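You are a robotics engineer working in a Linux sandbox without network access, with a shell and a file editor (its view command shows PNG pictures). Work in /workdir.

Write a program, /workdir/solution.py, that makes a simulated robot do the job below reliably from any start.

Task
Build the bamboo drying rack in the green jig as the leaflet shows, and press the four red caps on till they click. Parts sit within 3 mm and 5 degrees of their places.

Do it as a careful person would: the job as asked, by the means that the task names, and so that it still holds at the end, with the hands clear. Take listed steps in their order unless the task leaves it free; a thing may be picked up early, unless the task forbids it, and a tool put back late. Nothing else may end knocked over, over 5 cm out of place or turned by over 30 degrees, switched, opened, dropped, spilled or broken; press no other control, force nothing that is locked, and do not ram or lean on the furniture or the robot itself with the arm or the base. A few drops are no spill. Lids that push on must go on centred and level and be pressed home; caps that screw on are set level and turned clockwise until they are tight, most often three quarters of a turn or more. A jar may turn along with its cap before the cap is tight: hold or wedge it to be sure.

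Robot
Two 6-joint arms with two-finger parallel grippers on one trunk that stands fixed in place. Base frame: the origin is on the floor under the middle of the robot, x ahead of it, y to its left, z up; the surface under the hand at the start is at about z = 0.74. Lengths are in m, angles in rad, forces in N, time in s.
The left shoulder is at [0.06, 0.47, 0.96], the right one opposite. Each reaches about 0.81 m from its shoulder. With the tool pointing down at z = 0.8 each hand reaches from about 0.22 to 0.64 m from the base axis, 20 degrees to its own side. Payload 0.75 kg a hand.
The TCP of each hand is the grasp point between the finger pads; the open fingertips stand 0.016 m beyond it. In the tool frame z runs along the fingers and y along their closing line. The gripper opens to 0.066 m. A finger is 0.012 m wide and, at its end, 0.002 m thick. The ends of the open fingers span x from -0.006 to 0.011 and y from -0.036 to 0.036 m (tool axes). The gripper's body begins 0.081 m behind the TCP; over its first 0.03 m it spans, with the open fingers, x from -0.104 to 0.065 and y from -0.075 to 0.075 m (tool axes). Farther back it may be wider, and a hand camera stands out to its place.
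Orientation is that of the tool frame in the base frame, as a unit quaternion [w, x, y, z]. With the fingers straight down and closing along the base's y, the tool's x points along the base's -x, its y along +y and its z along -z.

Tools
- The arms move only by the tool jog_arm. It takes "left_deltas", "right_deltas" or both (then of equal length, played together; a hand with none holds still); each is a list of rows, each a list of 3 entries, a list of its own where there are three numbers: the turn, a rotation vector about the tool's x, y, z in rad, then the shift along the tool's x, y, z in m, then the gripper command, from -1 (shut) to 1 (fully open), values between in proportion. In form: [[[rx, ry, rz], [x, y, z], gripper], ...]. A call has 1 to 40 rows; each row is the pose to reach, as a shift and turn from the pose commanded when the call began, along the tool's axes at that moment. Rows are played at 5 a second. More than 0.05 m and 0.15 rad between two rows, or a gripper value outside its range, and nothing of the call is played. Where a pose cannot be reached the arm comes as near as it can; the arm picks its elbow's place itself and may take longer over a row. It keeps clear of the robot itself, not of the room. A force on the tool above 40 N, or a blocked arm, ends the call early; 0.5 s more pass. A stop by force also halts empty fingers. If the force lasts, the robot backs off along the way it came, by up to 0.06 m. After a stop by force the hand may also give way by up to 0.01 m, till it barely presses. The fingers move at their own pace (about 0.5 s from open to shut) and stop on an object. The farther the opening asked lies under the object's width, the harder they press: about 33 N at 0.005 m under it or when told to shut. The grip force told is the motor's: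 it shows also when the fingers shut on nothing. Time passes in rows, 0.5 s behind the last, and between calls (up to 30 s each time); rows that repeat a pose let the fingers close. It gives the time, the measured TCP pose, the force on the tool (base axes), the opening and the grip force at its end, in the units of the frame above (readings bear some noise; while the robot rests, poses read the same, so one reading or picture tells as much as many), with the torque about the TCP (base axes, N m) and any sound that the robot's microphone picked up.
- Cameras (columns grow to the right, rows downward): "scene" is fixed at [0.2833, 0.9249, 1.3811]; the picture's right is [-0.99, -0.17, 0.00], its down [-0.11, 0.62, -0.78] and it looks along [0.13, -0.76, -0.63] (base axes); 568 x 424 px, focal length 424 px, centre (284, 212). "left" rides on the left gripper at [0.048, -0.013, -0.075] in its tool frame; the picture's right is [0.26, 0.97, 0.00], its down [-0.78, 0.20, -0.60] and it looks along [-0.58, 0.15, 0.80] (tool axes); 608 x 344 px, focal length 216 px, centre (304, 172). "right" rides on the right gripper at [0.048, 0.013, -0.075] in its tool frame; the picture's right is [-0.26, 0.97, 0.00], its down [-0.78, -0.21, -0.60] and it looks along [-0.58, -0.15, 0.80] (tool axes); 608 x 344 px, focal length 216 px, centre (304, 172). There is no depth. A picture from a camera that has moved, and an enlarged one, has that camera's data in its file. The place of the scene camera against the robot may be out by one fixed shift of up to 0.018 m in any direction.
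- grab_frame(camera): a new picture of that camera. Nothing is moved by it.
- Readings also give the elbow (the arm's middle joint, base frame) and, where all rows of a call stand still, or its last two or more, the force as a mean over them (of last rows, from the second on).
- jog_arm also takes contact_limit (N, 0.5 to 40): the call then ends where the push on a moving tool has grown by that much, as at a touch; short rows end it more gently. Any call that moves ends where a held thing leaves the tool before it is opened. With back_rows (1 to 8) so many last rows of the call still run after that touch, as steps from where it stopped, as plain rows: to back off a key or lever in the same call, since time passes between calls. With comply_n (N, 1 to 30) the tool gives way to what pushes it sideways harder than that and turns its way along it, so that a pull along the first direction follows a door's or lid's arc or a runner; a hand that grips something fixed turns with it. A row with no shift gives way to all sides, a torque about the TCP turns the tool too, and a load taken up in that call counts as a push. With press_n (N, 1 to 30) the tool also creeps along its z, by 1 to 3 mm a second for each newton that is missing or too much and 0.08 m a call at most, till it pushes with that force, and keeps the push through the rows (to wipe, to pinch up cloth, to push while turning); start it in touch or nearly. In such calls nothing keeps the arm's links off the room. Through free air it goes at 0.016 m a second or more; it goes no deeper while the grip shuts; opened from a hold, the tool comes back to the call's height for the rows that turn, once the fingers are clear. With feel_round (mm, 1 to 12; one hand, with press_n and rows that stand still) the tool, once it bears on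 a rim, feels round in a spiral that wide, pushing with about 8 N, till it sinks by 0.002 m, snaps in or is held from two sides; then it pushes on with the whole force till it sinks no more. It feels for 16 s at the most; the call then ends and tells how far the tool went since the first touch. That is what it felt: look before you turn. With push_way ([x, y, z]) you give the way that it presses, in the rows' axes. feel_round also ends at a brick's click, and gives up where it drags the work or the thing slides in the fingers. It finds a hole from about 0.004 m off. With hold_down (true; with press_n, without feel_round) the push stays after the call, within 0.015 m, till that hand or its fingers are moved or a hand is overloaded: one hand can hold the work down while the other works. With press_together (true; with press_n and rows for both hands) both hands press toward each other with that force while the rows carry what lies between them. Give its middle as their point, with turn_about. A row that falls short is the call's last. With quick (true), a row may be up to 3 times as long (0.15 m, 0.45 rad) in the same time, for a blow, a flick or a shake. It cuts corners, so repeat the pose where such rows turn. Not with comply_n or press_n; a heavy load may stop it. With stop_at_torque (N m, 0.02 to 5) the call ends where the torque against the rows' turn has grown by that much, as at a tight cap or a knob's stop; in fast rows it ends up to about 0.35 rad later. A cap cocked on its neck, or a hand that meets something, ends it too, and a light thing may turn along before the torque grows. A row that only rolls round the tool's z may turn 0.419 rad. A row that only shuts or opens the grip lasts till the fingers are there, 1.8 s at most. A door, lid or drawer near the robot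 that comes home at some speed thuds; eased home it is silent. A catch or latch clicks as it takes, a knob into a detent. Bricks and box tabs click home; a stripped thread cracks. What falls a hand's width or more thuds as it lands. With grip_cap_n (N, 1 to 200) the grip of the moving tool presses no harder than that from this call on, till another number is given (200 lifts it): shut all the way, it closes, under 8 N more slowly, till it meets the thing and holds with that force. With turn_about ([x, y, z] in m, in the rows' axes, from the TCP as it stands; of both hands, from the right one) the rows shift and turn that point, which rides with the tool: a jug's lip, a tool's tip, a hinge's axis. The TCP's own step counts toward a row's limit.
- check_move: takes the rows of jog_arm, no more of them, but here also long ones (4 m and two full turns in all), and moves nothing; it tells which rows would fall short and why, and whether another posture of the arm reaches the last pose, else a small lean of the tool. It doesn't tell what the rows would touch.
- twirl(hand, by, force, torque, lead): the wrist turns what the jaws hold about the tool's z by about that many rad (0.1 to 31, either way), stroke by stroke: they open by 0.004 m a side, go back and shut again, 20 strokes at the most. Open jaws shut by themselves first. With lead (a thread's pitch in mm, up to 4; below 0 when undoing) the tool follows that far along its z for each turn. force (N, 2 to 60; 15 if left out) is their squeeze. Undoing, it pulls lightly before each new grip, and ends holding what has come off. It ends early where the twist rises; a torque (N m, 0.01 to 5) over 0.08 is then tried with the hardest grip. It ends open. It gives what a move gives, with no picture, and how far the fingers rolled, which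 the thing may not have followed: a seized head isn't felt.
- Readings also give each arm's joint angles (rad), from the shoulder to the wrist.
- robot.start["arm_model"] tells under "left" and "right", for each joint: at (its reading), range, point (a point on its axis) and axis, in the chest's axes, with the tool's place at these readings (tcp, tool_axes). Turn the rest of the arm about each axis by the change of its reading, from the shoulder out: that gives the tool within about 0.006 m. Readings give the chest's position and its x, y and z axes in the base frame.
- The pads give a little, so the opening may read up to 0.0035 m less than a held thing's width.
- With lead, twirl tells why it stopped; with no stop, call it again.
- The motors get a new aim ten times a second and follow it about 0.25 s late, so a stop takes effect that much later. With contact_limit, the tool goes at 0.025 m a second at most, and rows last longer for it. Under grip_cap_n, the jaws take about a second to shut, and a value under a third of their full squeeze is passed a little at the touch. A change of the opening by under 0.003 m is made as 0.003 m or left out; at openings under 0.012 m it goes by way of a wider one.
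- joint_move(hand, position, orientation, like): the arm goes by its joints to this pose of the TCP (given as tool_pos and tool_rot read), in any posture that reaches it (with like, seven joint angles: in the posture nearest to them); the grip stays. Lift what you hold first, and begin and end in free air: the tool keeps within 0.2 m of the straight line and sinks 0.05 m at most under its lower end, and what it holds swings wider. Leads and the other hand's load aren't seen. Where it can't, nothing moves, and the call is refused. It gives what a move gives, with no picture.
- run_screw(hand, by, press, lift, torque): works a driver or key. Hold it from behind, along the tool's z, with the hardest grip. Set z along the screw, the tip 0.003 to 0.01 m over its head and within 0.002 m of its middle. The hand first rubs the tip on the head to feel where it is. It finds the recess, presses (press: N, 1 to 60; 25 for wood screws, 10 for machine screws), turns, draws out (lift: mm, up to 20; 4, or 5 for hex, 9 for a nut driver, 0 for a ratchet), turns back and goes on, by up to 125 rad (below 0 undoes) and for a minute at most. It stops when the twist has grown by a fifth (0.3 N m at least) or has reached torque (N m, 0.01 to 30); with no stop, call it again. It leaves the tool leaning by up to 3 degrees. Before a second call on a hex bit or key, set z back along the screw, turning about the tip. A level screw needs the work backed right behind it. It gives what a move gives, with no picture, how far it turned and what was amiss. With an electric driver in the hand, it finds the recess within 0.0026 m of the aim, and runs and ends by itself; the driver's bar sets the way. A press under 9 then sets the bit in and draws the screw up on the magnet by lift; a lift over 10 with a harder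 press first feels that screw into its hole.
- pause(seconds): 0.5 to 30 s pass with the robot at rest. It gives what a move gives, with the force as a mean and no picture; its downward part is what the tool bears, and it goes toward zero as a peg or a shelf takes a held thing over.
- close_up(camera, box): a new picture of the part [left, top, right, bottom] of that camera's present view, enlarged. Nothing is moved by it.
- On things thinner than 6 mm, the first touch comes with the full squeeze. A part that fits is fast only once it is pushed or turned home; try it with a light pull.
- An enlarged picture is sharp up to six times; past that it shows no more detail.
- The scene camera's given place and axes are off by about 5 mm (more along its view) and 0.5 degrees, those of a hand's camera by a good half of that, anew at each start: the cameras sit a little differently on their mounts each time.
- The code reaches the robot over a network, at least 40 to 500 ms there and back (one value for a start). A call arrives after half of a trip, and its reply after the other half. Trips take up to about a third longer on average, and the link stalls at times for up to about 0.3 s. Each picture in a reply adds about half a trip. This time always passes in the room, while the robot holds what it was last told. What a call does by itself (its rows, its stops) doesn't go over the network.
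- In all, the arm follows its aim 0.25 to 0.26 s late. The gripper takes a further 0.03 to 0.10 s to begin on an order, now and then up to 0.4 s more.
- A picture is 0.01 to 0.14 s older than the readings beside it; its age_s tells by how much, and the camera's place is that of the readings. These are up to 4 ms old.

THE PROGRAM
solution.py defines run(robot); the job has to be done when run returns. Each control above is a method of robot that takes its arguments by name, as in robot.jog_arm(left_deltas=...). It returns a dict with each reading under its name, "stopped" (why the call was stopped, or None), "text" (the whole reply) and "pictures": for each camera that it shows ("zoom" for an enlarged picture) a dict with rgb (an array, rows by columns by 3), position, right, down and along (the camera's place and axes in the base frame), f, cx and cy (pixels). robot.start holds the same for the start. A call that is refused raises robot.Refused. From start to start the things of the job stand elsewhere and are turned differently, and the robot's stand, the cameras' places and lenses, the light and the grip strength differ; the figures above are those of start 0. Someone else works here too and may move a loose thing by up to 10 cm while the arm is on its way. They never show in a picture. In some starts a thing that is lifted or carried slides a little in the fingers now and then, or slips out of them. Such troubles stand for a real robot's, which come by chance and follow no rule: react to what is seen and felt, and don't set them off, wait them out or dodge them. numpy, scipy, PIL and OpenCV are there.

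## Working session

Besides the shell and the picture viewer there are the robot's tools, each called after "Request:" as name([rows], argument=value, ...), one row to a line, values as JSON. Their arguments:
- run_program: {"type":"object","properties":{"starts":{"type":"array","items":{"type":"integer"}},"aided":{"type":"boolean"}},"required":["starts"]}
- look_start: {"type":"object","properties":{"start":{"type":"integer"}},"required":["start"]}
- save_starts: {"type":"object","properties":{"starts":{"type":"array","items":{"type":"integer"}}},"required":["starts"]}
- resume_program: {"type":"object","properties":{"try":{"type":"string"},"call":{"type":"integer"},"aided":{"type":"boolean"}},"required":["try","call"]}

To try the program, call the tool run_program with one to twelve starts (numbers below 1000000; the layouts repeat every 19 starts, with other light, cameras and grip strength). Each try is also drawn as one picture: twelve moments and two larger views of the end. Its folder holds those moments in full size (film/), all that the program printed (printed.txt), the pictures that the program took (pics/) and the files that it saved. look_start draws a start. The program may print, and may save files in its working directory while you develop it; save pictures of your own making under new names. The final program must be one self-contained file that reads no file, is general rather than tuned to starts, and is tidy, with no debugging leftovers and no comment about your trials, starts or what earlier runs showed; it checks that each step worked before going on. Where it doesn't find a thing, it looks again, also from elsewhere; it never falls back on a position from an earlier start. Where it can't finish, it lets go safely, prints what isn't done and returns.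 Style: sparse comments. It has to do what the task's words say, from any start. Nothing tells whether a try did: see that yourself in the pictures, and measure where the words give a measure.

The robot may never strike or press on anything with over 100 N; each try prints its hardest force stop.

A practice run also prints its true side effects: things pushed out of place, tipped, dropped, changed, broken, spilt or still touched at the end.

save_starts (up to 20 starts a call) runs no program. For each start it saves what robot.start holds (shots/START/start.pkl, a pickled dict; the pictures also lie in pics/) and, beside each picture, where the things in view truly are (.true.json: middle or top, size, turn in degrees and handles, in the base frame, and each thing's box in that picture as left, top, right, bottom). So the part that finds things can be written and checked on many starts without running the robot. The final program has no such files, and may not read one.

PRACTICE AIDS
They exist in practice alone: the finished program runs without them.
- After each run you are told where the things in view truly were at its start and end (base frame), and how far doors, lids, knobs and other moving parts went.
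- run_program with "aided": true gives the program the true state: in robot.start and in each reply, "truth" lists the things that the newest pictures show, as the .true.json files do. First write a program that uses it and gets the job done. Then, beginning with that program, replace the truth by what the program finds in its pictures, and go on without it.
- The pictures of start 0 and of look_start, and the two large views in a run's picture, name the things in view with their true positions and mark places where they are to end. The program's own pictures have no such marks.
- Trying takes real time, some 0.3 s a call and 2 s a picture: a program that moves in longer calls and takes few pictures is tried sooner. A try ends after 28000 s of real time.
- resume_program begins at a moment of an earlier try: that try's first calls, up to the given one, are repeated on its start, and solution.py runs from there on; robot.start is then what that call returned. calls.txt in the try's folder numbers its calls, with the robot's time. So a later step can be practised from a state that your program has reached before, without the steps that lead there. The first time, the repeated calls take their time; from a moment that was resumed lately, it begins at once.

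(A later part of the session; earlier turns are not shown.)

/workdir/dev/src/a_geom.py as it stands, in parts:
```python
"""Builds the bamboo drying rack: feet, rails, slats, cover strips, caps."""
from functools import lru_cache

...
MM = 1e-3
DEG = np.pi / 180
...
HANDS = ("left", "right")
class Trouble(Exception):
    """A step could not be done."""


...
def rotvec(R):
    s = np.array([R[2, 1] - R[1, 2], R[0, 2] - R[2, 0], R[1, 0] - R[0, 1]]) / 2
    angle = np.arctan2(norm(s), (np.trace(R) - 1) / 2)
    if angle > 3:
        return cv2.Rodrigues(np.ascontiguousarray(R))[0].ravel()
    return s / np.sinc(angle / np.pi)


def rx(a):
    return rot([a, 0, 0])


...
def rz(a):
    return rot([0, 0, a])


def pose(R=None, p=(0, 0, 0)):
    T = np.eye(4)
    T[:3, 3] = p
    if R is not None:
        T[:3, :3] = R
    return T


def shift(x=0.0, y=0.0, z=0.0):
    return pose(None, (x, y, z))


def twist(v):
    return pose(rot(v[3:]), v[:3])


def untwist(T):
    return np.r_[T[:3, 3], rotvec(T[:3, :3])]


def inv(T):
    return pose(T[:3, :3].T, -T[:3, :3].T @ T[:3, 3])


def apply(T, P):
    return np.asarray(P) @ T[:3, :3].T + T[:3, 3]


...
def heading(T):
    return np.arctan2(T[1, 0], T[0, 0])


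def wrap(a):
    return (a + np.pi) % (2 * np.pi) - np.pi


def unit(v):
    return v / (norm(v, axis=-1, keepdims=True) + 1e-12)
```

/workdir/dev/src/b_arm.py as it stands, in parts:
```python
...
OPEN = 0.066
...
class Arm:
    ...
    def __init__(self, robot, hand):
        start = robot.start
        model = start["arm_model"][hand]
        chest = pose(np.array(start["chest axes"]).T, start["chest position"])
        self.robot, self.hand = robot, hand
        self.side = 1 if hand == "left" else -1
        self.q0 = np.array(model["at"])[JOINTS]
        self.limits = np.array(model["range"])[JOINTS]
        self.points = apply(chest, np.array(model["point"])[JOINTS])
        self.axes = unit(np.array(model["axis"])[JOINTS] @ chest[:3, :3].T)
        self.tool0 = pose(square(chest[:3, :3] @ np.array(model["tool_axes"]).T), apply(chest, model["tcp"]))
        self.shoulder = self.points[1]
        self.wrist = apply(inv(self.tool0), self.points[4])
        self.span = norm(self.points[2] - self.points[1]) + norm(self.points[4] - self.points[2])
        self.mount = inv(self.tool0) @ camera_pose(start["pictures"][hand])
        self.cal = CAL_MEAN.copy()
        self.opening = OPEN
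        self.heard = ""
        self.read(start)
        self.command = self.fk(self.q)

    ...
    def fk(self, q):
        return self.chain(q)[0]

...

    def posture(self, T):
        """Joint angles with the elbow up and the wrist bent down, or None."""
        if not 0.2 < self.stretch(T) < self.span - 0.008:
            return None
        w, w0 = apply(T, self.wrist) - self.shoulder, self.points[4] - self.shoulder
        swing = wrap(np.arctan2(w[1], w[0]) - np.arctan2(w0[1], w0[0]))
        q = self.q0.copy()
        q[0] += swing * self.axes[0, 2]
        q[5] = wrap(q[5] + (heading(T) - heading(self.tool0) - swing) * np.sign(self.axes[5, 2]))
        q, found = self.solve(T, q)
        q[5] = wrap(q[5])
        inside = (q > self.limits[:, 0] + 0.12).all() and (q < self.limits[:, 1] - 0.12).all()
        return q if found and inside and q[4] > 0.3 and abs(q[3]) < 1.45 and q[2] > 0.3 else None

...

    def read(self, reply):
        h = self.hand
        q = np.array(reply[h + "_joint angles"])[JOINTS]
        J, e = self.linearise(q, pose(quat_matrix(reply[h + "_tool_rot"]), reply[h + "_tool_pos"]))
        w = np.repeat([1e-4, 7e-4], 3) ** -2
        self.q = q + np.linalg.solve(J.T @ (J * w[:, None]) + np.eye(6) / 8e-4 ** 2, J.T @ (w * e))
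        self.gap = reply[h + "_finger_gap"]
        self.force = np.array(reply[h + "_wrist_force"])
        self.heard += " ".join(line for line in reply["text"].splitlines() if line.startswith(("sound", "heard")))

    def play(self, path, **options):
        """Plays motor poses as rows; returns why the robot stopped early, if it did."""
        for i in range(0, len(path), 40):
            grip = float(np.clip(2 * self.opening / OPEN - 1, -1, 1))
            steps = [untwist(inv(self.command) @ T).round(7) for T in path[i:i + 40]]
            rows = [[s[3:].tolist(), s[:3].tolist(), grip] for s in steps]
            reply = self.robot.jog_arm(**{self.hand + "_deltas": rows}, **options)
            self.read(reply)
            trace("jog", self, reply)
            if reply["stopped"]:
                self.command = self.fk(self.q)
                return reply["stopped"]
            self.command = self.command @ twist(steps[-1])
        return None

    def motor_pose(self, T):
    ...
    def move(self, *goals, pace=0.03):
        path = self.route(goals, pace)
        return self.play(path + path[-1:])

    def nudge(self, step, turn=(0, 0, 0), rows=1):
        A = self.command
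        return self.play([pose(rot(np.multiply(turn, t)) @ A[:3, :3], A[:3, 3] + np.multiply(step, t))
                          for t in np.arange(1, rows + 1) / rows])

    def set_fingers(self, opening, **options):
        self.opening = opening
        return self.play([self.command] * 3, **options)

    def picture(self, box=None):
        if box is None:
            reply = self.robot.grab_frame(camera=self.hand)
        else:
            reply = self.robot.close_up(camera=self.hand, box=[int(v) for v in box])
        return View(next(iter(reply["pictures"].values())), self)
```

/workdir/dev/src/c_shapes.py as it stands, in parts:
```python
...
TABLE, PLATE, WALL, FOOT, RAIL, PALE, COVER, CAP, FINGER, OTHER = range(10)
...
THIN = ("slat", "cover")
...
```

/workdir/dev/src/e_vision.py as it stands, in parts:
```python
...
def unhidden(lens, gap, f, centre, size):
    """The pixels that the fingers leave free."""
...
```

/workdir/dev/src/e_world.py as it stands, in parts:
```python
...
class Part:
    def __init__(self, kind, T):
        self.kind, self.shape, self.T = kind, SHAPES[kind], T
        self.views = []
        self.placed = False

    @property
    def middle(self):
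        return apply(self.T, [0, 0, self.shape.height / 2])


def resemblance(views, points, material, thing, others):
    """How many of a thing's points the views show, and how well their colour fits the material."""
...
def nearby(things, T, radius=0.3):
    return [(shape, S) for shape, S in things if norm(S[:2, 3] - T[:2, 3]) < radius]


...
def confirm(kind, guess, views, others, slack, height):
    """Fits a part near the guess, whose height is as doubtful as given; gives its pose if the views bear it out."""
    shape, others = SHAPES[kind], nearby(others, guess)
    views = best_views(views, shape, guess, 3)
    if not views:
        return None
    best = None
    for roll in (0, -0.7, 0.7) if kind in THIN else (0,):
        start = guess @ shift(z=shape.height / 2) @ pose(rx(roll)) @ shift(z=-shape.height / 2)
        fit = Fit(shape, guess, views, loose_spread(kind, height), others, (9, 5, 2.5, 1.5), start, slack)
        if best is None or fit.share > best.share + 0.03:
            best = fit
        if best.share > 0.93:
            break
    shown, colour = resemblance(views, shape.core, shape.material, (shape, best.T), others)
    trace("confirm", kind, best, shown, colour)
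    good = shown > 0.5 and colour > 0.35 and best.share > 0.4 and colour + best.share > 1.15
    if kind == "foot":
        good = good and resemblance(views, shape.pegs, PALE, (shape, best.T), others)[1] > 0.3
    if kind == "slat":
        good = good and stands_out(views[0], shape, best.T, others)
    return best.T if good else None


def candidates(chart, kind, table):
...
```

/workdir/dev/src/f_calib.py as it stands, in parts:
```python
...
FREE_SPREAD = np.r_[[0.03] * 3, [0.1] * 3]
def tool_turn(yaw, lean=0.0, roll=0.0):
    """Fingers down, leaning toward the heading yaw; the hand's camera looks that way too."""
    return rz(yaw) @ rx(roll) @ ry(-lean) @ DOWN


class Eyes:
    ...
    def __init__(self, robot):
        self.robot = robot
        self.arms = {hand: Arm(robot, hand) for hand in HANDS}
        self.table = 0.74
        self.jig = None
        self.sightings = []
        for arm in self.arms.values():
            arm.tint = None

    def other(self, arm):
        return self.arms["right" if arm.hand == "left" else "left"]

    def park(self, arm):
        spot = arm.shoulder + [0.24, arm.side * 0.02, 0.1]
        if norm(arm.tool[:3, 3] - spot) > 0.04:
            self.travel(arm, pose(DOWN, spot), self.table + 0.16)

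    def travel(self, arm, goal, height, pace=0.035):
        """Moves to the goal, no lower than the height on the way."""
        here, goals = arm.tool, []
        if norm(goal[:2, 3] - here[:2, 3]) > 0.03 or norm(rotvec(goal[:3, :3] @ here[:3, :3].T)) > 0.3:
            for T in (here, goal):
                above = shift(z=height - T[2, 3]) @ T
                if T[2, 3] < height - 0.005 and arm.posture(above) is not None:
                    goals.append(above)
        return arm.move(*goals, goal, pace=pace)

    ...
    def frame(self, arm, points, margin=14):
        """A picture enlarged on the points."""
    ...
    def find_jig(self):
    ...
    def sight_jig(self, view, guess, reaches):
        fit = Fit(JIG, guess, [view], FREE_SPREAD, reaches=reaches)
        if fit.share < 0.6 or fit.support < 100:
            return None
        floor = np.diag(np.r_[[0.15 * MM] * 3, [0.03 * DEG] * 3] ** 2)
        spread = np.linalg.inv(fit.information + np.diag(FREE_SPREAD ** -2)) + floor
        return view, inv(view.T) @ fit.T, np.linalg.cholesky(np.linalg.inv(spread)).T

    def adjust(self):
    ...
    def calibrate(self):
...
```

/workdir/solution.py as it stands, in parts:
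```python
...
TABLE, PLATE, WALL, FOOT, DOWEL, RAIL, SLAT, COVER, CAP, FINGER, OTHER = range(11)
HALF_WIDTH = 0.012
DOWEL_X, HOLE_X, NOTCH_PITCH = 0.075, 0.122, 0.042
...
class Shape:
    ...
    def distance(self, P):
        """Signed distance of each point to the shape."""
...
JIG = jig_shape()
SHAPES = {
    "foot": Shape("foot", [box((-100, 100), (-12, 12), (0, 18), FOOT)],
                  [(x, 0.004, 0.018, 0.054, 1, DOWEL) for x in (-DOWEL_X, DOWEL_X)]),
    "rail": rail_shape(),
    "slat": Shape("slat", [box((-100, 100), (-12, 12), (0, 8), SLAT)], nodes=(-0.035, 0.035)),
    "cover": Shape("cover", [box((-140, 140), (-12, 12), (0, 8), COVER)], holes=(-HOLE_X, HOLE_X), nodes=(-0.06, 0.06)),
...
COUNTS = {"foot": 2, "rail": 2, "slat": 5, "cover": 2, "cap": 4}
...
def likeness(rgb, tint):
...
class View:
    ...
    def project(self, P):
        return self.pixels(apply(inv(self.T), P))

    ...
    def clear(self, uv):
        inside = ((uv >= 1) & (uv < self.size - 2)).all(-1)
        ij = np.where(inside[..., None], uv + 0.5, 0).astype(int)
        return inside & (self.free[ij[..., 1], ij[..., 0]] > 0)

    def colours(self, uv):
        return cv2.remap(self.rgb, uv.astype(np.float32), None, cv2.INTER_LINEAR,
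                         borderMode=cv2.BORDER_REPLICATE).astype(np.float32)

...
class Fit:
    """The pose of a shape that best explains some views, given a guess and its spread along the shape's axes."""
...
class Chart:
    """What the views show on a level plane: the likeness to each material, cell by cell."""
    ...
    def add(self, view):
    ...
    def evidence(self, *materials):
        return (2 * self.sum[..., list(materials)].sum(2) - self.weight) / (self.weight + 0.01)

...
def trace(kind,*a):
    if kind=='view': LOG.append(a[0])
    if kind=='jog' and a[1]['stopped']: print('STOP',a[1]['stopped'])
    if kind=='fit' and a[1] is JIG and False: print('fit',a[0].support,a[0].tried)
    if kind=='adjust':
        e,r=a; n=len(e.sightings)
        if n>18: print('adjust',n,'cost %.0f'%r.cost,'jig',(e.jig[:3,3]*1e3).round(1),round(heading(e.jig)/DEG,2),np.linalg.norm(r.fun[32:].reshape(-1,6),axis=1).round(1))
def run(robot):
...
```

```bash
cd /workdir && python - <<'E'
p='/workdir/dev/src/e_world.py'; s=open(p).read()
s=s.replace('''    good = shown > 0.5 and colour > 0.35 and best.share > 0.4 and colour + best.share > 1.15
    if kind == "foot":
        good = good and resemblance(views, shape.pegs, PALE, (shape, best.T), others)[1] > 0.3
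''','''    good = shown > 0.5 and colour > 0.35 and best.share > 0.4 and colour + best.share > 1.15
    if kind == "foot":
        pegs = resemblance(views, shape.pegs, PALE, (shape, best.T), others)[1]
        good = shown > 0.5 and colour > 0.35 and pegs > 0.3 and best.share + pegs > 0.9
''')
s=s.replace("        self.views = []\n","")
open(p,'w').write(s)

p='/workdir/dev/src/b_arm.py'; s=open(p).read()
s=s.replace('''        self.heard = ""
''','''        self.heard = ""
        self.tint = None
''')
s=s.replace('''    def posture(self, T):''','''    def effort(self, T):
        """How awkward the tool poses are; infinite where they, or the poses above them, are out of reach."""
        out = T[..., :3, :3] @ self.wrist + T[..., :3, 3] - self.shoulder
        level = norm(out[..., :2], axis=-1)
        stretch = np.hypot(level, np.maximum(np.abs(out[..., 2]), np.abs(out[..., 2] + 0.08)))
        aside = np.abs(wrap(np.arctan2(-T[..., 1, 0], -T[..., 0, 0]) - np.arctan2(out[..., 1], out[..., 0])))
        cost = (np.maximum(stretch - 0.53, 0) / 0.045) ** 2 + (aside / 2.2) ** 4
        return np.where((stretch < self.span - 0.013) & (level > 0.21) & (aside < 2.8), cost, np.inf)

    def posture(self, T):''')
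s=s.replace('''    def read(self, reply):''','''    @property
    def lag(self):
        """How far the tool stands above its command."""
        return self.fk(self.q)[2, 3] - self.command[2, 3]

    def read(self, reply):''')
s=s.replace('''        """Plays motor poses as rows; returns why the robot stopped early, if it did."""''','''        """Plays motor poses as rows."""''')
s=s.replace('''                return reply["stopped"]
            self.command = self.command @ twist(steps[-1])
        return None
''','''                raise Trouble(f"the {self.hand} arm stopped: {reply['stopped']}")
            self.command = self.command @ twist(steps[-1])
''')
s=s.replace("        return self.play(","        self.play(")
open(p,'w').write(s)

p='/workdir/dev/src/f_calib.py'; s=open(p).read()
s=s.replace('''        for arm in self.arms.values():
            arm.tint = None
''','')
s=s.replace("        return arm.move(*goals","        arm.move(*goals")
s=s.replace('''        spread = np.linalg.inv(fit.information + np.diag(FREE_SPREAD ** -2)) + floor
        return view, inv(view.T) @ fit.T, np.linalg.cholesky(np.linalg.inv(spread)).T
''','''        uv = view.project(apply(fit.T, [(x, y, 0) for x in np.linspace(-0.1, 0.1, 15) for y in np.linspace(-0.09, 0.09, 15)]))
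        colour = view.colours(uv[None])[0, view.clear(uv)]
        if len(colour) > 30:
            tints = self.tints[view.arm.hand]
            tints.append(PLATE_COLOUR / np.median(colour / colour[:, 1:2].clip(1), axis=0))
            view.arm.tint = np.median(tints, axis=0)
        return view, inv(view.T) @ fit.T, np.linalg.cholesky(np.linalg.inv(fit.covariance + floor)).T
''')
s=s.replace("        self.sightings = []\n","        self.sightings = []\n        self.tints = {hand: [] for hand in HANDS}\n",1)
open(p,'w').write(s)
E
cat > dev/src/g_bench.py <<'E'


LOOK_TURNS = [(yaw, lean) for yaw in np.arange(-12, 12) * np.pi / 12 for lean in np.arange(-0.3, 0.65, 0.15)]
LOOK_ROTATIONS = np.array([tool_turn(*turn) for turn in LOOK_TURNS])
LOOK_SIGHTS = unit(np.array([(x, y, 1) for x in (-0.15, -0.3, -0.5, -0.8) for y in (-0.4, 0, 0.4)]))


class Bench(Eyes):
    """Keeps track of the parts."""

    def __init__(self, robot):
        super().__init__(robot)
        self.parts = []
        self.bearers = []

    @property
    def clear_height(self):
        return self.table + 0.125

    def things(self, *without):
        return [(JIG, self.jig)] + [(part.shape, part.T) for part in self.parts if part not in without]

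    def placed(self, kind):
        return [part for part in self.parts if part.kind == kind and part.placed]

    def loose(self, kind):
        return [part for part in self.parts if part.kind == kind and not part.placed]

    def lookout(self, arm, points, side, distance, yaw):
        """The best tool pose to see the points from, about that far toward that side and with about that heading."""
        first, lens = self.robot.start["pictures"][arm.hand], arm.lens()
        centre, size = np.array([first["cx"], first["cy"]]), np.array(first["rgb"].shape[1::-1])
        free = unhidden(lens, OPEN, first["f"], centre, size)
        turn, sight, far = (a.ravel() for a in np.meshgrid(np.arange(len(LOOK_TURNS)), np.arange(len(LOOK_SIGHTS)),
                                                           [0.85, 1, 1.2, 1.5, 1.9]))
        T = np.tile(np.eye(4), (len(turn), 1, 1))
        T[:, :3, :3] = R = LOOK_ROTATIONS[turn]
        back = -np.einsum("nij,nj->ni", R, LOOK_SIGHTS[sight])
        T[:, :3, 3] = p = points.mean(0) + back * distance * far[:, None] - R @ lens[:3, 3]
        effort = arm.effort(T)
        fine = np.isfinite(effort) & (p[:, 2] > self.table + 0.115) & (arm.side * p[:, 1] > -0.2)
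        fine &= (p[:, 0] > 0.18) & (p[:, 0] < self.jig[0, 3] + 0.2)
        T, turn, back, far, effort = T[fine], turn[fine], back[fine], far[fine], effort[fine]
        X = apply(inv(lens), (points - T[:, None, :3, 3]) @ T[:, :3, :3])
        uv = (first["f"] * X[..., :2] / np.maximum(X[..., 2:], 1e-3) + centre).astype(int)
        inside = ((uv > 8) & (uv < size - 8)).all(-1)
        uv *= inside[..., None]
        shown = (inside & (free[uv[..., 1], uv[..., 0]] > 0)).mean(1)
        yaws, leans = np.array(LOOK_TURNS)[turn].T
        cost = 1.2 * np.log(far) + 2 * norm(back - unit(np.array(side)), axis=1) - 5 * shown + 0.1 * effort
        cost += 0.25 * np.abs(wrap(yaws - yaw)) + 0.2 * np.abs(leans)
        for i in np.argsort(cost)[:200]:
            if arm.posture(T[i]) is not None:
                return T[i]
        raise Trouble("a place is out of sight")

    def take_over(self, arm):
        self.park(self.other(arm))

    def look(self, arm, points, side=(0, 0, 1), distance=0.22, yaw=None):
        self.take_over(arm)
        goal = self.lookout(arm, points, side, distance, heading(arm.tool) + np.pi if yaw is None else yaw)
        arm.opening = OPEN
        self.travel(arm, goal, self.clear_height)
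        return self.frame(arm, points, 22)

    def look_down(self, x, y, half, arm=None):
        arm = arm or self.arms["left" if y > 0 else "right"]
        steps = np.linspace(-half, half, 6)
        points = np.array([(x + dx, y + dy, self.table + 0.01) for dx in steps for dy in steps])
        return self.look(arm, points, distance=2.4 * half, yaw=0)

    def survey(self, wide=False):
        """Looks over the whole table and lists the loose parts anew."""
        x, y = self.jig[:2, 3]
        columns = np.array([0.56, 0.33, 0.11, -0.11, -0.33, -0.56] if wide else [0.44, 0.22, 0, -0.22, -0.44])
        rows = (-0.07, 0.08, 0.23) if wide else (-0.01, 0.2)
        views = [self.look_down(x + dx, y + dy, 0.14)
                 for i, dy in enumerate(columns) for dx in rows[::(-1) ** i]]
        chart = Chart((x - 0.24, y - 0.68), (0.64, 1.32), self.table + 0.014, 0.003)
        for view in views:
            chart.add(view)
        self.parts = [part for part in self.parts if part.placed]
        for kind in SHAPES:
            for guess in candidates(chart, kind, self.table):
                known = self.placed(kind) + self.loose(kind)
                beyond = guess[0, 3] > x + (0.24 if kind == "slat" else 0.38)
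                if len(known) == COUNTS[kind] or beyond or any(overlap(part.T, guess, kind) for part in known):
                    continue
                T = confirm(kind, guess, views, self.things(), 1 * MM, (4 if kind in THIN else 1.5) * MM)
                if T is not None and not any(overlap(part.T, T, kind) for part in known):
                    self.parts.append(Part(kind, T))
        self.bearers = self.bearers or [part.T for part in self.loose("slat")
                                        if part.T[2, 3] > self.table + 0.008 and abs(part.T[2, 0]) < 0.04]
        trace("survey", self, chart, views)

    def views_of(self, arm, part, yaw=None):
        shape = part.shape
        points = apply(part.T, np.vstack([shape.core, shape.pegs, shape.bounds, shape.bounds * [1, -1, 1]]))
        across = unit(np.cross([0, 0, 1], part.T[:3, 0]))
        if part.kind == "cap":
            points = part.middle + 0.025 * np.array([(1, 0, 0), (-1, 0, 0), (0, 1, 0), (0, -1, 0), (0, 0, 0)])
            across = unit(np.cross([0, 0, 1], part.middle - arm.shoulder))
        return [self.look(arm, points, [0, 0, 1] + s * 0.35 * across, 0.2 if shape.length < 0.25 else 0.23, yaw)
                for s in (-1, 1)]

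    def measure(self, part, views):
        T = confirm(part.kind, part.T, views, self.things(part), 0.35 * MM, 4 * MM)
        if T is None:
            raise Trouble(f"a {part.kind} is not where it was expected")
        part.T = T

    def anchor(self, view, *without, held=()):
        """The small shift by which the jig and the rack lie off in this view; the view is corrected by it."""
        riders = [(part.shape, part.T) for part in self.parts if part.placed and part not in without]
        hiding = [(part.shape, part.T) for part in self.parts if not part.placed or part in without] + list(held)
        spread = np.r_[[1.5 * MM] * 3, [0.15 * DEG] * 3]
        fit = Fit(JIG, self.jig, [view], spread, nearby(hiding, self.jig), (4, 2, 1), riders=riders)
        off = fit.T @ inv(self.jig)
        view.T = inv(off) @ view.T
        return off
E
cat >> dev/src/e_world.py <<'E'


def overlap(A, B, kind):
    x, y, _ = np.abs(apply(inv(A), B[:3, 3]))
    return x < SHAPES[kind].length / 2 + 0.005 and y < 0.014


def roll_of(T):
    return np.arctan2(T[2, 1], T[2, 2])


def rolled(T, shape, angle):
    """The pose turned about the shape's own long axis."""
    return T @ shift(z=shape.height / 2) @ pose(rx(angle)) @ shift(z=-shape.height / 2)
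E
python - <<'E'
p='/workdir/dev/src/e_world.py'; s=open(p).read()
s=s.replace("        start = guess @ shift(z=shape.height / 2) @ pose(rx(roll)) @ shift(z=-shape.height / 2)\n","        start = rolled(guess, shape, roll)\n")
s=s.replace('''    shape, others = SHAPES[kind], nearby(others, guess)
''','''    shape, others = SHAPES[kind], nearby(others, guess)
    guess = rolled(guess, shape, -roll_of(guess))
''')
open(p,'w').write(s)
E
cat > dev/src/h_plan.py <<'E'


# ---------------------------------------------------------------- grips

TIP = 0.016
LEANS = np.arange(-20, 36, 5) * DEG
GRIP_OPENINGS = (0.044, 0.038, 0.033)
BODY = np.array([(x, y, -0.081) for x in np.linspace(-0.104, 0.065, 12) for y in np.linspace(-0.075, 0.075, 11)])
Carry = namedtuple("Carry", "cost arm grip end opening")


def finger_points(opening):
    return np.array([(x * (0.006 + 0.22 * back), side * (opening / 2 + y * (0.003 + 0.5 * back)), TIP - back)
                     for back in (0, 0.006, 0.013, 0.021, 0.03, 0.04, 0.055)
                     for x in (-1, 0, 1) for y in (0, 1) for side in (-1, 1)])


def grip_at(x, floor, yaw, lean, back):
    """The tool pose that has its pads, that far behind their tips, at x and the tips' lowest edge at the floor."""
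    R = tool_turn(yaw, lean)
    z = floor + back * np.cos(lean) + 0.006 * abs(np.sin(lean))
    return pose(R, np.array([x, 0, z]) - R @ [0, 0, TIP - back])


@lru_cache
def grips(kind, by_dowel=False):
    """Tool poses in the part's frame, and their costs."""
    round_about = np.arange(24) * np.pi / 12
    if kind == "cap":
        found = [(grip_at(0, 0.005, yaw, lean, 0.006), (lean / 0.4) ** 2)
                 for yaw in round_about for lean in LEANS[LEANS > -0.01]]
    elif by_dowel:
        found = [(grip_at(x, 0.024, yaw, lean, 0.01), (lean / 0.5) ** 2 + 2 * np.cos(yaw) ** 2)
                 for x in (-DOWEL_X, DOWEL_X) for yaw in round_about for lean in LEANS[LEANS > -0.01]]
    else:
        floor, best = (0.001 if kind in THIN else 0.003), (0.021 if kind in ("rail", "cover") else 0)
        found = [(grip_at(x, floor, yaw, lean, 0.004), (lean / 0.45) ** 2 + ((abs(x) - best) / 0.028) ** 2)
                 for x in np.arange(-2, 3) * 0.021 for yaw in (0, np.pi) for lean in LEANS]
    return tuple(np.array(column) for column in zip(*found))


def variants(kind, T):
    count = 24 if kind == "cap" else 2
    return np.array([T @ pose(rz(2 * np.pi * i / count)) for i in range(count)])


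def as_gripped(part):
    """The pose by which to set the fingers: a strip that lies rolled is taken across its corners."""
    roll = roll_of(part.T)
    if abs(roll) < 4 * DEG or part.kind not in THIN:
        return rolled(part.T, part.shape, -roll)
    if abs(roll) < 12 * DEG:
        return part.T
    kept = np.sign(roll) * np.clip(abs(roll) - 20 * DEG, 0, 20 * DEG)
    lowest = HALF_WIDTH * abs(np.sin(roll)) + part.shape.height / 2 * (np.cos(roll) - np.cos(kept))
    return shift(z=0.022 * abs(np.sin(kept)) - lowest) @ rolled(part.T, part.shape, kept - roll)


class Planner(Bench):
    """Chooses arm and grip for a part, and a stop on the way where one hand cannot do it alone."""

    def room(self, tool, opening, things):
        """How much room the open hand has in that pose."""
        fingers, body = apply(tool, finger_points(opening)), apply(tool, BODY)
        gaps = [body[:, 2].min() - self.table - 0.028]
        for shape, T in nearby(things, tool, 0.33):
            gaps += [shape.distance(apply(inv(T), fingers)).min(), shape.distance(apply(inv(T), body)).min() - 0.012]
        return min(gaps)

    def opening_for(self, tool, things):
        for margin in (0.004, 0.002, 0):
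            for opening in GRIP_OPENINGS:
                if self.room(tool, opening, things) > margin:
                    return opening
        return None

    def reachable(self, arm, tool):
        return arm.posture(tool) is not None and arm.posture(shift(z=self.clear_height - tool[2, 3]) @ tool) is not None

    def carry(self, part, start, ends, end_costs=0.0, by_dowel=False, extra=0.0):
        """The best way for one hand to bring the part from the start to one of the ends, or None."""
        G, costs = grips(part.kind, by_dowel)
        arms, things = list(self.arms.values()), self.things(part)
        table = np.array([costs + extra + arm.effort(start @ G) + arm.effort(ends[:, None] @ G) for arm in arms])
        table += np.reshape(end_costs, (-1, 1))
        for _ in range(150):
            a, e, g = np.unravel_index(table.argmin(), table.shape)
            if not np.isfinite(table[a, e, g]):
                break
            opening = self.opening_for(start @ G[g], things) if self.reachable(arms[a], start @ G[g]) else None
            if opening is None:
                table[a, :, g] = np.inf
            elif self.room(ends[e] @ G[g], 0.03, things) < -0.001 or not self.reachable(arms[a], ends[e] @ G[g]):
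                table[a, e, g] = np.inf
            else:
                return Carry(table[a, e, g], arms[a], G[g], ends[e], opening)
        return None

    def onward_costs(self, kind, stops, target):
        G, costs = grips(kind)
        return np.min([(costs + arm.effort(variants(kind, target)[:, None] @ G).min(0) + arm.effort(stops[:, None] @ G)).min(1)
                       for arm in self.arms.values()], axis=0)

    def footprint(self, part, margin):
        length, width = part.shape.bounds[1, :2] + margin
        return np.array([(x, y, 0) for x in np.linspace(-length, length, int(length / 0.005) + 2)
                         for y in np.linspace(-width, width, 5)])

    def vacant(self, part, T, margin):
        P = apply(T, self.footprint(part, margin)) + [0, 0, 0.004]
        return all(shape.distance(apply(inv(S), P)).min() > 0.002 for shape, S in nearby(self.things(part), T))

    def rests(self, part):
        """Known places where the part can be laid down."""
        stops = []
        if part.kind == "foot":
            stops = [self.jig @ pose(rz(yaw), (x, y, 0)) for x in (-0.05, 0, 0.05) for y in np.arange(-3, 4) * 0.025
                     for yaw in np.arange(24) * np.pi / 12]
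            stops = [T for T in stops if (np.abs(apply(inv(self.jig) @ T, self.footprint(part, 0))[:, :2]) < [0.125, 0.15]).all()]
        if part.kind == "slat":
            on_teeth = [self.jig @ shift(0, k * NOTCH_PITCH, 0.034) for k in (-1.5, -0.5, 0.5, 1.5)]
            stops = [T for S in on_teeth + self.bearers for T in variants("slat", pose(rz(heading(S)), S[:3, 3]))]
        return [T for T in stops if self.vacant(part, T, 0.007)]

    def bare_spots(self, part, around):
        """Places on the bare table near a point, after a fresh look."""
        chart = Chart(around - 0.25, (0.5, 0.5), self.table, 0.004)
        for dx in (-0.07, 0.07):
            chart.add(self.look_down(around[0] + dx, around[1], 0.14))
        bare = cv2.blur(chart.evidence(TABLE, FOOT), (2, 2)) > 0
        outline, stops = self.footprint(part, 0.012), []
        turns = [0] if part.kind == "cap" else np.arange(12) * np.pi / 6
        step = 0.01 if part.kind == "cap" else 0.025
        for x in np.arange(max(around[0] - 0.15, self.jig[0, 3] - 0.1), min(around[0] + 0.15, self.jig[0, 3] + 0.2), step):
            for y in np.arange(-0.15, 0.15, step) + around[1]:
                for turn in turns:
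                    T = pose(rz(turn), (x, y, self.table))
                    i, j = np.clip((apply(T, outline)[:, :2] - chart.corner) / chart.cell + 0.5, 0, len(bare) - 1).astype(int).T
                    if bare[i, j].mean() > 0.97 and self.vacant(part, T, 0.012):
                        stops.append(T)
        return stops

    def relay(self, part, stops, target, extra):
        """The best way to one of the stops from which the part can be taken on to the target."""
        if not stops:
            return None
        stops = np.array(stops)
        onward = self.onward_costs(part.kind, stops, target)
        order = np.argsort(onward)[:400]
        stops, onward = stops[order], onward[order]
        if part.kind == "cap":
            stops, onward = np.concatenate([variants("cap", T) for T in stops[:120]]), np.repeat(onward[:120], 24)
        for _ in range(10):
            way = self.carry(part, as_gripped(part), stops, onward, extra=extra)
            if way is None and part.kind == "foot":
                way = self.carry(part, as_gripped(part), stops, onward, by_dowel=True)
            if way is None or self.carry(part, way.end, variants(part.kind, target)):
                return way
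            onward[norm(stops[:, :3, 3] - way.end[:3, 3], axis=1) < 0.005] = np.inf
        return None

    def direct(self, part, target, extra=0.0):
        if abs(roll_of(part.T)) > 12 * DEG:
            return None
        return self.carry(part, as_gripped(part), variants(part.kind, target), extra=extra)

    def clutter(self, part, views):
        """For each grip on a cap, a cost for fingers that would come down on anything but the bare table."""
        if part.kind != "cap":
            return 0.0
        tips = np.array([(x, s * y, TIP, 1) for x in (-0.005, 0.005) for y in (0.017, 0.023, 0.029) for s in (-1, 1)])
        P = (as_gripped(part) @ grips("cap")[0] @ tips.T).transpose(0, 2, 1)[..., :3]
        P[..., 2] = part.T[2, 3]
        bare = np.max([view.likeness(view.colours(view.project(P)))[..., [TABLE, FOOT]].sum(-1) for view in views], axis=0)
        return 5 * (1 - bare.mean(1))
E
cat > dev/src/i_build.py <<'E'


# ---------------------------------------------------------------- handling

# How far above its seat a part first meets what guides it in.
ENTRY = {"foot": 0.006, "rail": 0.036, "slat": 0.008, "cover": 0.02, "cap": 0.012}
RUN_UP = 0.018


class Builder(Planner):
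    """Takes, carries and seats the parts."""

    def seats(self, kind):
        """Where the parts of that kind belong, in the jig's frame."""
        across = rz(np.pi / 2)
        return {
            "foot": [shift(y=y) for y in (-HOLE_X, HOLE_X)],
            "rail": [pose(across, (x, 0, 0.018)) for x in (DOWEL_X, -DOWEL_X)],
            "slat": [shift(0, k * NOTCH_PITCH, 0.026) for k in (2, 1, 0, -1, -2)],
            "cover": [pose(across, (x, 0, 0.034)) for x in (DOWEL_X, -DOWEL_X)],
            "cap": [shift(x, y, 0.042) for y in (HOLE_X, -HOLE_X) for x in (DOWEL_X, -DOWEL_X)],
        }[kind]

    def target(self, kind, seat):
        """The seat, moved to suit the parts under it as they really lie."""
        T = self.jig @ seat
        if kind == "foot":
            return T
        if kind == "slat":
            guides = [apply(rail.T, [k * NOTCH_PITCH, 0, 0.008]) for rail in self.placed("rail") for k in range(-2, 3)]
        else:
            guides = [apply(foot.T, [x, 0, 0.05]) for foot in self.placed("foot") for x in (-DOWEL_X, DOWEL_X)]
        local = apply(inv(T), guides)
        if kind == "cap":
            return T @ shift(*local[norm(local[:, :2], axis=1).argmin(), :2])
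        a, b = sorted(local[np.abs(local[:, 1]) < 0.02, :2].tolist())
        along = 0 if kind == "slat" else (a[0] + b[0]) / 2
        return T @ pose(rz(np.arctan2(b[1] - a[1], b[0] - a[0])), (along, (a[1] + b[1]) / 2, 0))

    def lower(self, arm, goal, entry, give=0.005):
        """Comes down toward the goal, steering out the arm's lag until the entry; returns the height that is left."""
        free_lag = arm.lag
        for _ in range(50):
            tool = arm.tool
            miss, turn = goal[:3, 3] - tool[:3, 3], rotvec(goal[:3, :3] @ tool[:3, :3].T)
            left, pressed = -miss[2], arm.lag - free_lag
            trace("lower", arm, miss, turn, pressed)
            if left < 0.5 * MM or pressed > give:
                break
            if left > entry:
                free_lag = min(free_lag + 0.5 * MM, arm.lag)
                step = min(np.clip((left - entry) / 3, 1.5 * MM, 6 * MM), left + 0.3 * MM)
                arm.nudge(np.r_[0.6 * miss[:2], -step], 0.6 * turn * (norm(turn) > 0.23 * DEG))
            else:
                arm.nudge([0, 0, -np.clip(left / 2.5, 2.5 * MM, 6 * MM)])
        return left

    def check_hold(self, arm):
        if arm.gap < 0.003:
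            raise Trouble(f"the {arm.hand} hand is empty")

    def pick(self, part, way):
        """Takes the part and lifts it; returns its pose in the hand."""
        arm = way.arm
        self.take_over(arm)
        arm.opening = way.opening
        self.travel(arm, shift(z=0.03 + part.shape.height / 2) @ as_gripped(part) @ way.grip, self.clear_height)
        view = arm.picture()
        spread = np.array([0.004, 0.004, 0.001, 0.02, 0.008, 0.02])
        fit = Fit(part.shape, part.T, [view], spread, nearby(self.things(part), part.T), (6, 3, 1.5))
        shown, colour = resemblance([view], part.shape.core, part.shape.material, (part.shape, fit.T), [])
        trace("pregrasp", part, fit, shown, colour)
        if fit.share + colour < 0.9:
            raise Trouble(f"a {part.kind} has been moved")
        part.T = fit.T
        if self.lower(arm, as_gripped(part) @ way.grip, 0) > 0.004:
            raise Trouble(f"the fingers did not get round a {part.kind}")
        arm.set_fingers(0)
        self.check_hold(arm)
        held = inv(arm.tool) @ part.T
        held[1, 3] -= apply(held, apply(inv(part.T), apply(arm.tool, [0, 0, 0.011])) * [1, 0, 0] + [0, 0, part.shape.height / 2])[1] * (part.kind != "foot" or arm.gap > 0.015)
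        trace("picked", arm, part, held)
        arm.move(shift(z=self.clear_height - arm.tool[2, 3]) @ arm.tool, pace=0.02)
        return held

    def in_hand(self, arm, part, held, view):
        """Measures how the part lies between the fingers."""
        self.check_hold(arm)
        tool = view.tool()
        spread = np.array([0.003, 0.002, 0.002, 0.05, 0.06, 0.015])
        fit = Fit(part.shape, tool @ held, [view], spread, nearby(self.things(part), tool), (8, 4, 2, 1))
        trace("in_hand", part, fit, held, inv(tool) @ fit.T)
        if fit.share < 0.35:
            raise Trouble(f"a {part.kind} has shifted in the hand")
        return inv(tool) @ fit.T

    def let_go(self, arm, opening=0.04):
        arm.set_fingers(opening)
        arm.move(shift(z=self.clear_height - arm.tool[2, 3]) @ arm.tool, pace=0.02)

    def lay_down(self, part, way, held):
        arm = way.arm
        self.travel(arm, shift(z=0.07) @ way.end @ way.grip, self.clear_height)
        held = self.in_hand(arm, part, held, arm.picture())
        flat = rolled(held, part.shape, -roll_of(way.end @ way.grip @ held)) if part.kind in THIN else held
        goal = way.end @ inv(flat)
        arm.move(shift(z=0.03) @ goal, pace=0.02)
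        self.lower(arm, shift(z=-0.014) @ goal, 0.016, 0.003)
        part.T = arm.tool @ flat
        self.let_go(arm, way.opening)

    def wiggle(self, arm, goal, end, kind):
        """Feels round under light pressure until the part sinks in."""
        left = arm.tool[2, 3] - goal[2, 3]
        for radius in np.array([2.5, 3.5, 4.5, 5.5, 7]) * MM:
            if left < 1.5 * MM:
                break
            A = arm.command
            a = np.arange(1, 13) * np.pi / 6
            steps = np.c_[np.cos(a) * (kind != "slat"), np.sin(a), 0 * a] * radius @ end[:3, :3].T
            path = [pose(rz(3 * radius * np.sin(2 * t)) @ A[:3, :3], A[:3, 3] + step) for t, step in zip(a, steps)]
            arm.play(path + [shift(z=-1.5 * MM) @ A])
            left = arm.tool[2, 3] - goal[2, 3]
            trace("wiggle", arm, goal, radius)
            if left < ENTRY[kind] - 2 * MM and kind in ("foot", "slat") or kind in ("rail", "cover"):
                left = self.lower(arm, goal, 1, 0.004)
        return left

    def press(self, arm, goal):
        arm.heard = ""
        for _ in range(14):
            arm.nudge([0, 0, -0.006], rows=2)
            trace("press", arm, goal)
            if "click" in arm.heard:
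                break

    def seat(self, part, way, held):
        arm, entry = way.arm, ENTRY[part.kind]
        self.travel(arm, shift(z=entry + 0.05) @ way.end @ inv(held), self.clear_height)
        held = self.in_hand(arm, part, held, arm.picture())
        arm.move(shift(z=entry + RUN_UP) @ way.end @ inv(held), pace=0.015)
        view = arm.picture()
        held = self.in_hand(arm, part, held, view)
        off = self.anchor(view, part, held=[(part.shape, view.tool() @ held)])
        trace("anchor", off, way.end)
        goal = off @ way.end @ inv(held)
        self.lower(arm, goal, entry + 0.5 * MM)
        if part.kind == "cap":
            self.press(arm, goal)
        else:
            self.wiggle(arm, goal, way.end, part.kind)
        part.T = inv(off) @ arm.tool @ held
        if part.kind == "cap":
            arm.nudge([0, 0, max(arm.lag, 0)], rows=4)
        self.let_go(arm)

    def misfit(self, part, seat):
        """How far the part's ends lie from their places."""
        T = inv(self.jig @ seat) @ part.T
        if part.kind == "cap":
            return np.abs(T[:3, 3])
        T = T @ pose(rz(np.pi * (T[0, 0] < 0)))
        corners = np.array([(x * part.shape.length / 2, y * HALF_WIDTH, 0) for x in (-1, 1) for y in (-1, 1)])
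        return np.abs(apply(T, corners) - corners).max(0)

    def verify(self, arm, part, seat):
        views = self.views_of(arm, part)
        for view in views:
            self.anchor(view, part)
        self.measure(part, views)
        part.placed = (self.misfit(part, seat) < [2.5 * MM, 2.5 * MM, 2.5 * MM]).all()
        trace("verify", self, part, seat)
        if part.placed and part.kind in ("rail", "slat"):
            for under in self.placed("foot") + self.placed("rail"):
                spread = np.array([0.7 * MM, 0.7 * MM, 0.2 * MM, 0.002, 0.001, 0.004])
                under.T = Fit(under.shape, under.T, views, spread, nearby(self.things(under), under.T), (2, 1)).T

    def choose(self, kind, target):
        for wide in (None, False, True):
            if wide is not None:
                self.survey(wide)
            if self.loose(kind):
                ways = [(self.direct(part, target), part) for part in self.loose(kind)]
                return min(ways, key=lambda w: w[0].cost if w[0] else 100 + norm(w[1].middle - target[:3, 3]))
        raise Missing(f"no {kind} was found")

    def step(self, kind, seat):
        """Brings one part a step nearer to the seat; true once it sits there."""
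        target = self.target(kind, seat)
        way, part = self.choose(kind, target)
        arm = way.arm if way else min(self.arms.values(), key=lambda a: norm(a.shoulder - part.middle))
        views = self.views_of(arm, part, heading(part.T @ way.grip) + np.pi if way else None)
        self.measure(part, views)
        extra = self.clutter(part, views)
        way = self.direct(part, target, extra)
        trace("way", part, way, "direct")
        if way:
            self.seat(part, way, self.pick(part, way))
            self.verify(way.arm, part, seat)
            return part.placed
        way = self.relay(part, self.rests(part), target, extra)
        for around in (np.array([self.jig[0, 3], 0]), part.middle[:2]):
            way = way or self.relay(part, self.bare_spots(part, around), target, extra)
        trace("way", part, way, "relay")
        if way is None:
            raise Trouble(f"a {kind} is out of reach")
        self.lay_down(part, way, self.pick(part, way))
        return False

    def free_hands(self):
        """Sets down whatever is still held, opens both hands and raises them."""
        for arm in self.arms.values():
            for _ in range(3):
                try:
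                    if arm.opening == 0 and arm.gap > 0.003:
                        self.lower(arm, shift(z=self.table + 0.012 - arm.tool[2, 3]) @ arm.tool, 0)
                    if arm.opening == 0:
                        arm.set_fingers(0.04)
                    if arm.tool[2, 3] < self.clear_height - 0.02:
                        arm.nudge([0, 0, self.clear_height - arm.command[2, 3]], rows=8)
                    break
                except Trouble as trouble:
                    print(trouble)

    def install(self, kind, seat):
        for _ in range(10):
            try:
                if self.step(kind, seat):
                    return
            except Trouble as trouble:
                print(trouble)
                self.free_hands()
                self.survey()
        raise Missing(f"a {kind} could not be seated")


def run(robot):
    builder = Builder(robot)
    jobs = [(kind, seat) for kind in SHAPES for seat in builder.seats(kind)]
    try:
        builder.find_jig()
        builder.calibrate()
        builder.survey()
        while jobs:
            builder.install(*jobs[0])
            jobs.pop(0)
    except (Trouble, Missing, robot.Refused) as trouble:
        print(f"Stopped: {trouble}. Not done: {', '.join(kind for kind, _ in jobs)}.")
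        builder.free_hands()
    for arm in builder.arms.values():
        builder.park(arm)
E
python - <<'E'
p='/workdir/dev/src/a_geom.py'; s=open(p).read()
s=s.replace("from functools import lru_cache","from collections import namedtuple\nfrom functools import lru_cache")
s=s.replace('''    """A step could not be done."""
''','''    """A step went wrong and can be tried again."""


class Missing(Exception):
    """The job cannot go on."""
''')
open(p,'w').write(s)
E
cat > dev/tail.py <<'E'


import pickle, time, traceback
np.set_printoptions(precision=1,suppress=True,linewidth=200)
DBG=dict(t=0,n=0,views=[],fits=[],stop=None)
def log(*a):
    DBG.setdefault('f',open('log.txt','a')).write('%6.1f #%d '%(DBG['t'],DBG['n'])+' '.join(str(x) for x in a)+'\n'); DBG['f'].flush()
def six(T):
    v=untwist(T); return '%s mm %s deg'%(v[:3]*1e3,v[3:]/DEG)
def where(T): return '%s yaw %.1f roll %.1f pitch %.1f'%(T[:3,3]*1e3,heading(T)/DEG,roll_of(T)/DEG,np.arcsin(T[2,0])/DEG)
def trace(kind,*a):
    if kind=='view':
        a[0].n=DBG['n']; DBG['views'].append(a[0])
    elif kind=='fit':
        f=a[0]; f.id=len(DBG['fits'])
        DBG['fits'].append(dict(T=f.T,share=f.share,pieces=[(s.name,o) for s,o in a[1]],views=[(v.n,v.T,v.f,v.centre) for v in a[2]],matches=[m[1].astype(np.float32) for m in a[3]],errors=a[4]))
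    elif kind=='jog':
        r=a[1]; DBG['t']=r['t']
        extra=[l for l in r['text'].splitlines() if not l.startswith(('left_','right_','chest','t:'))]
        if r['stopped'] or any('sound' in l or 'click' in l or 'thud' in l or 'hear' in l for l in extra): log('TEXT',r['stopped'],extra)
    elif kind=='adjust':
        e,r=a
        if len(e.sightings)>19: log('adjust',len(e.sightings),'cost %.0f'%r.cost,where(e.jig))
    elif kind=='confirm': log('confirm',a[0],'fit',a[1].id,where(a[1].T),'share %.2f shown %.2f colour %.2f'%(a[1].share,a[2],a[3]))
    elif kind=='survey': log('SURVEY',{k:len(a[0].loose(k)) for k in SHAPES})
    elif kind=='lower': log('  lower',a[1]*1e3,(a[2]/DEG).round(2).tolist(),'pressed %.1f'%(a[3]*1e3),'F',a[0].force)
    elif kind=='wiggle': log('  wiggle',a[2]*1e3,six(inv(a[1])@a[0].tool),'lag %.1f'%(a[0].lag*1e3))
    elif kind=='press': log('  press',(a[0].tool[:3,3]-a[1][:3,3])*1e3,'lag %.1f'%(a[0].lag*1e3),'F',a[0].force,'gap %.1f'%(a[0].gap*1e3),a[0].heard)
    elif kind=='pregrasp': log('pregrasp fit',a[1].id,six(inv(a[0].T)@a[1].T),'share %.2f shown %.2f colour %.2f'%(a[1].share,a[2],a[3]))
    elif kind=='picked': log('picked',a[1].kind,'gap %.1f'%(a[0].gap*1e3))
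    elif kind=='in_hand': log('in_hand fit',a[1].id,six(inv(a[2])@a[3]),'share %.2f n %d'%(a[1].share,a[1].support),'sd',np.sqrt(np.diag(a[1].covariance))*np.repeat([1e3,1/DEG],3))
    elif kind=='anchor': log('anchor',six(inv(a[1])@a[0]@a[1]))
    elif kind=='verify': log('VERIFY',a[1].kind,a[1].placed,where(inv(a[0].jig@a[2])@a[1].T))
    elif kind=='way':
        w=a[1]
        if w: log('WAY',a[2],a[0].kind,where(a[0].T),w.arm.hand,'cost %.1f'%w.cost,'lean %.0f'%(np.arccos(-w.grip[2,2])/DEG),'at',w.grip[:3,3]*1e3,'open',w.opening,'->',where(w.end))
_print=print
def print(*a):
    log('PRINT',*a); _print('%.0f'%DBG['t'],*a)
class Counting:
    def __init__(s,r): s.r=r; s.start=r.start; s.Refused=r.Refused
    def __getattr__(s,k):
        def f(**kw):
            DBG['n']+=1
            if DBG['n']>LIMIT: raise SystemExit
            return getattr(s.r,k)(**kw)
        return f
LIMIT=2500
_run=run
def run(robot):
    t0=time.process_time()
    try: _run(Counting(robot))
    except SystemExit: _print('call limit')
    except Exception: _print(traceback.format_exc()[-900:])
    _print('cpu %.0f'%(time.process_time()-t0))
    pickle.dump(dict(fits=DBG['fits'],views={v.n:dict(f=v.f,centre=v.centre,T=v.T,gap=getattr(v,'gap',0),hand=v.arm.hand if v.arm else None,tint=v.arm.tint if v.arm else None,lens=v.arm.lens() if v.arm else None) for v in DBG['views']}),open('dbg.pkl','wb'))
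E
cat > dev/build.sh <<'E'
#!/bin/sh
cd /workdir && cat dev/src/*.py dev/tail.py > solution.py && sed -i "s/^LIMIT=2500/LIMIT=${1:-2500}/" solution.py && python -m py_compile solution.py
E
chmod +x dev/build.sh; dev/build.sh 330
```

```text
(no output)
```

Request:
run_program(starts=[11])

```text
start 11: the program ran to its end; ended at 183 s after 84 calls; force stops 0; side effects: none; picture: runs/012_start11/film.png
truly, at the start (base frame, m): dowelled foot middle [0.633, 0.24, 0.767], turned -175.0 degrees; notched rail middle [0.41, 0.32, 0.748], turned -3.0 degrees; green cover strip middle [0.435, 0.437, 0.756], turned 0.0 degrees; dowelled foot middle [0.563, 0.126, 0.767], turned 180.0 degrees; notched rail middle [0.41, 0.38, 0.748], turned -5.0 degrees; green cover strip middle [0.436, 0.491, 0.756], turned 4.0 degrees; bamboo slat middle [0.405, -0.092, 0.756], turned 0.0 degrees; bamboo slat middle [0.386, -0.149, 0.756], turned 5.0 degrees; bamboo slat middle [0.405, -0.2, 0.756], turned 0.0 degrees; bamboo slat middle [0.402, -0.266, 0.756], turned 0.0 degrees; bamboo slat middle [0.38, -0.312, 0.756], turned 2.0 degrees; dowel cap middle [0.628, -0.124, 0.749], turned -136.0 degrees; dowel cap middle [0.47, -0.05, 0.749], turned -128.0 degrees; dowel cap middle [0.583, -0.199, 0.749], turned -103.0 degrees; dowel cap middle [0.597, -0.263, 0.749], turned 68.0 degrees; red cracker pack middle [0.36, -0.425, 0.75], turned -2.0 degrees
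truly, at the end (base frame, m): dowelled foot middle [0.633, 0.24, 0.767], turned -175.0 degrees; notched rail middle [0.41, 0.32, 0.748], turned -3.0 degrees; green cover strip middle [0.435, 0.437, 0.756], turned 0.0 degrees; dowelled foot middle [0.563, 0.126, 0.767], turned 180.0 degrees; notched rail middle [0.41, 0.38, 0.748], turned -5.0 degrees; green cover strip middle [0.436, 0.491, 0.756], turned 4.0 degrees; bamboo slat middle [0.405, -0.092, 0.756], turned 0.0 degrees; bamboo slat middle [0.386, -0.149, 0.756], turned 5.0 degrees; bamboo slat middle [0.405, -0.2, 0.756], turned 0.0 degrees; bamboo slat middle [0.402, -0.266, 0.756], turned 0.0 degrees; bamboo slat middle [0.38, -0.312, 0.756], turned 2.0 degrees; dowel cap middle [0.628, -0.124, 0.749], turned -136.0 degrees; dowel cap middle [0.47, -0.05, 0.749], turned -128.0 degrees; dowel cap middle [0.583, -0.199, 0.749], turned -103.0 degrees; dowel cap middle [0.597, -0.263, 0.749], turned 68.0 degrees; yellow cracker pack middle [0.36, -0.515, 0.75], turned 2.0 degrees
171 Stopped: row 1 steps farther than a row can; nothing moved. Not done: foot, foot, rail, rail, slat, slat, slat, slat, slat, cover, cover, cap, cap, cap, cap.
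cpu 12
```

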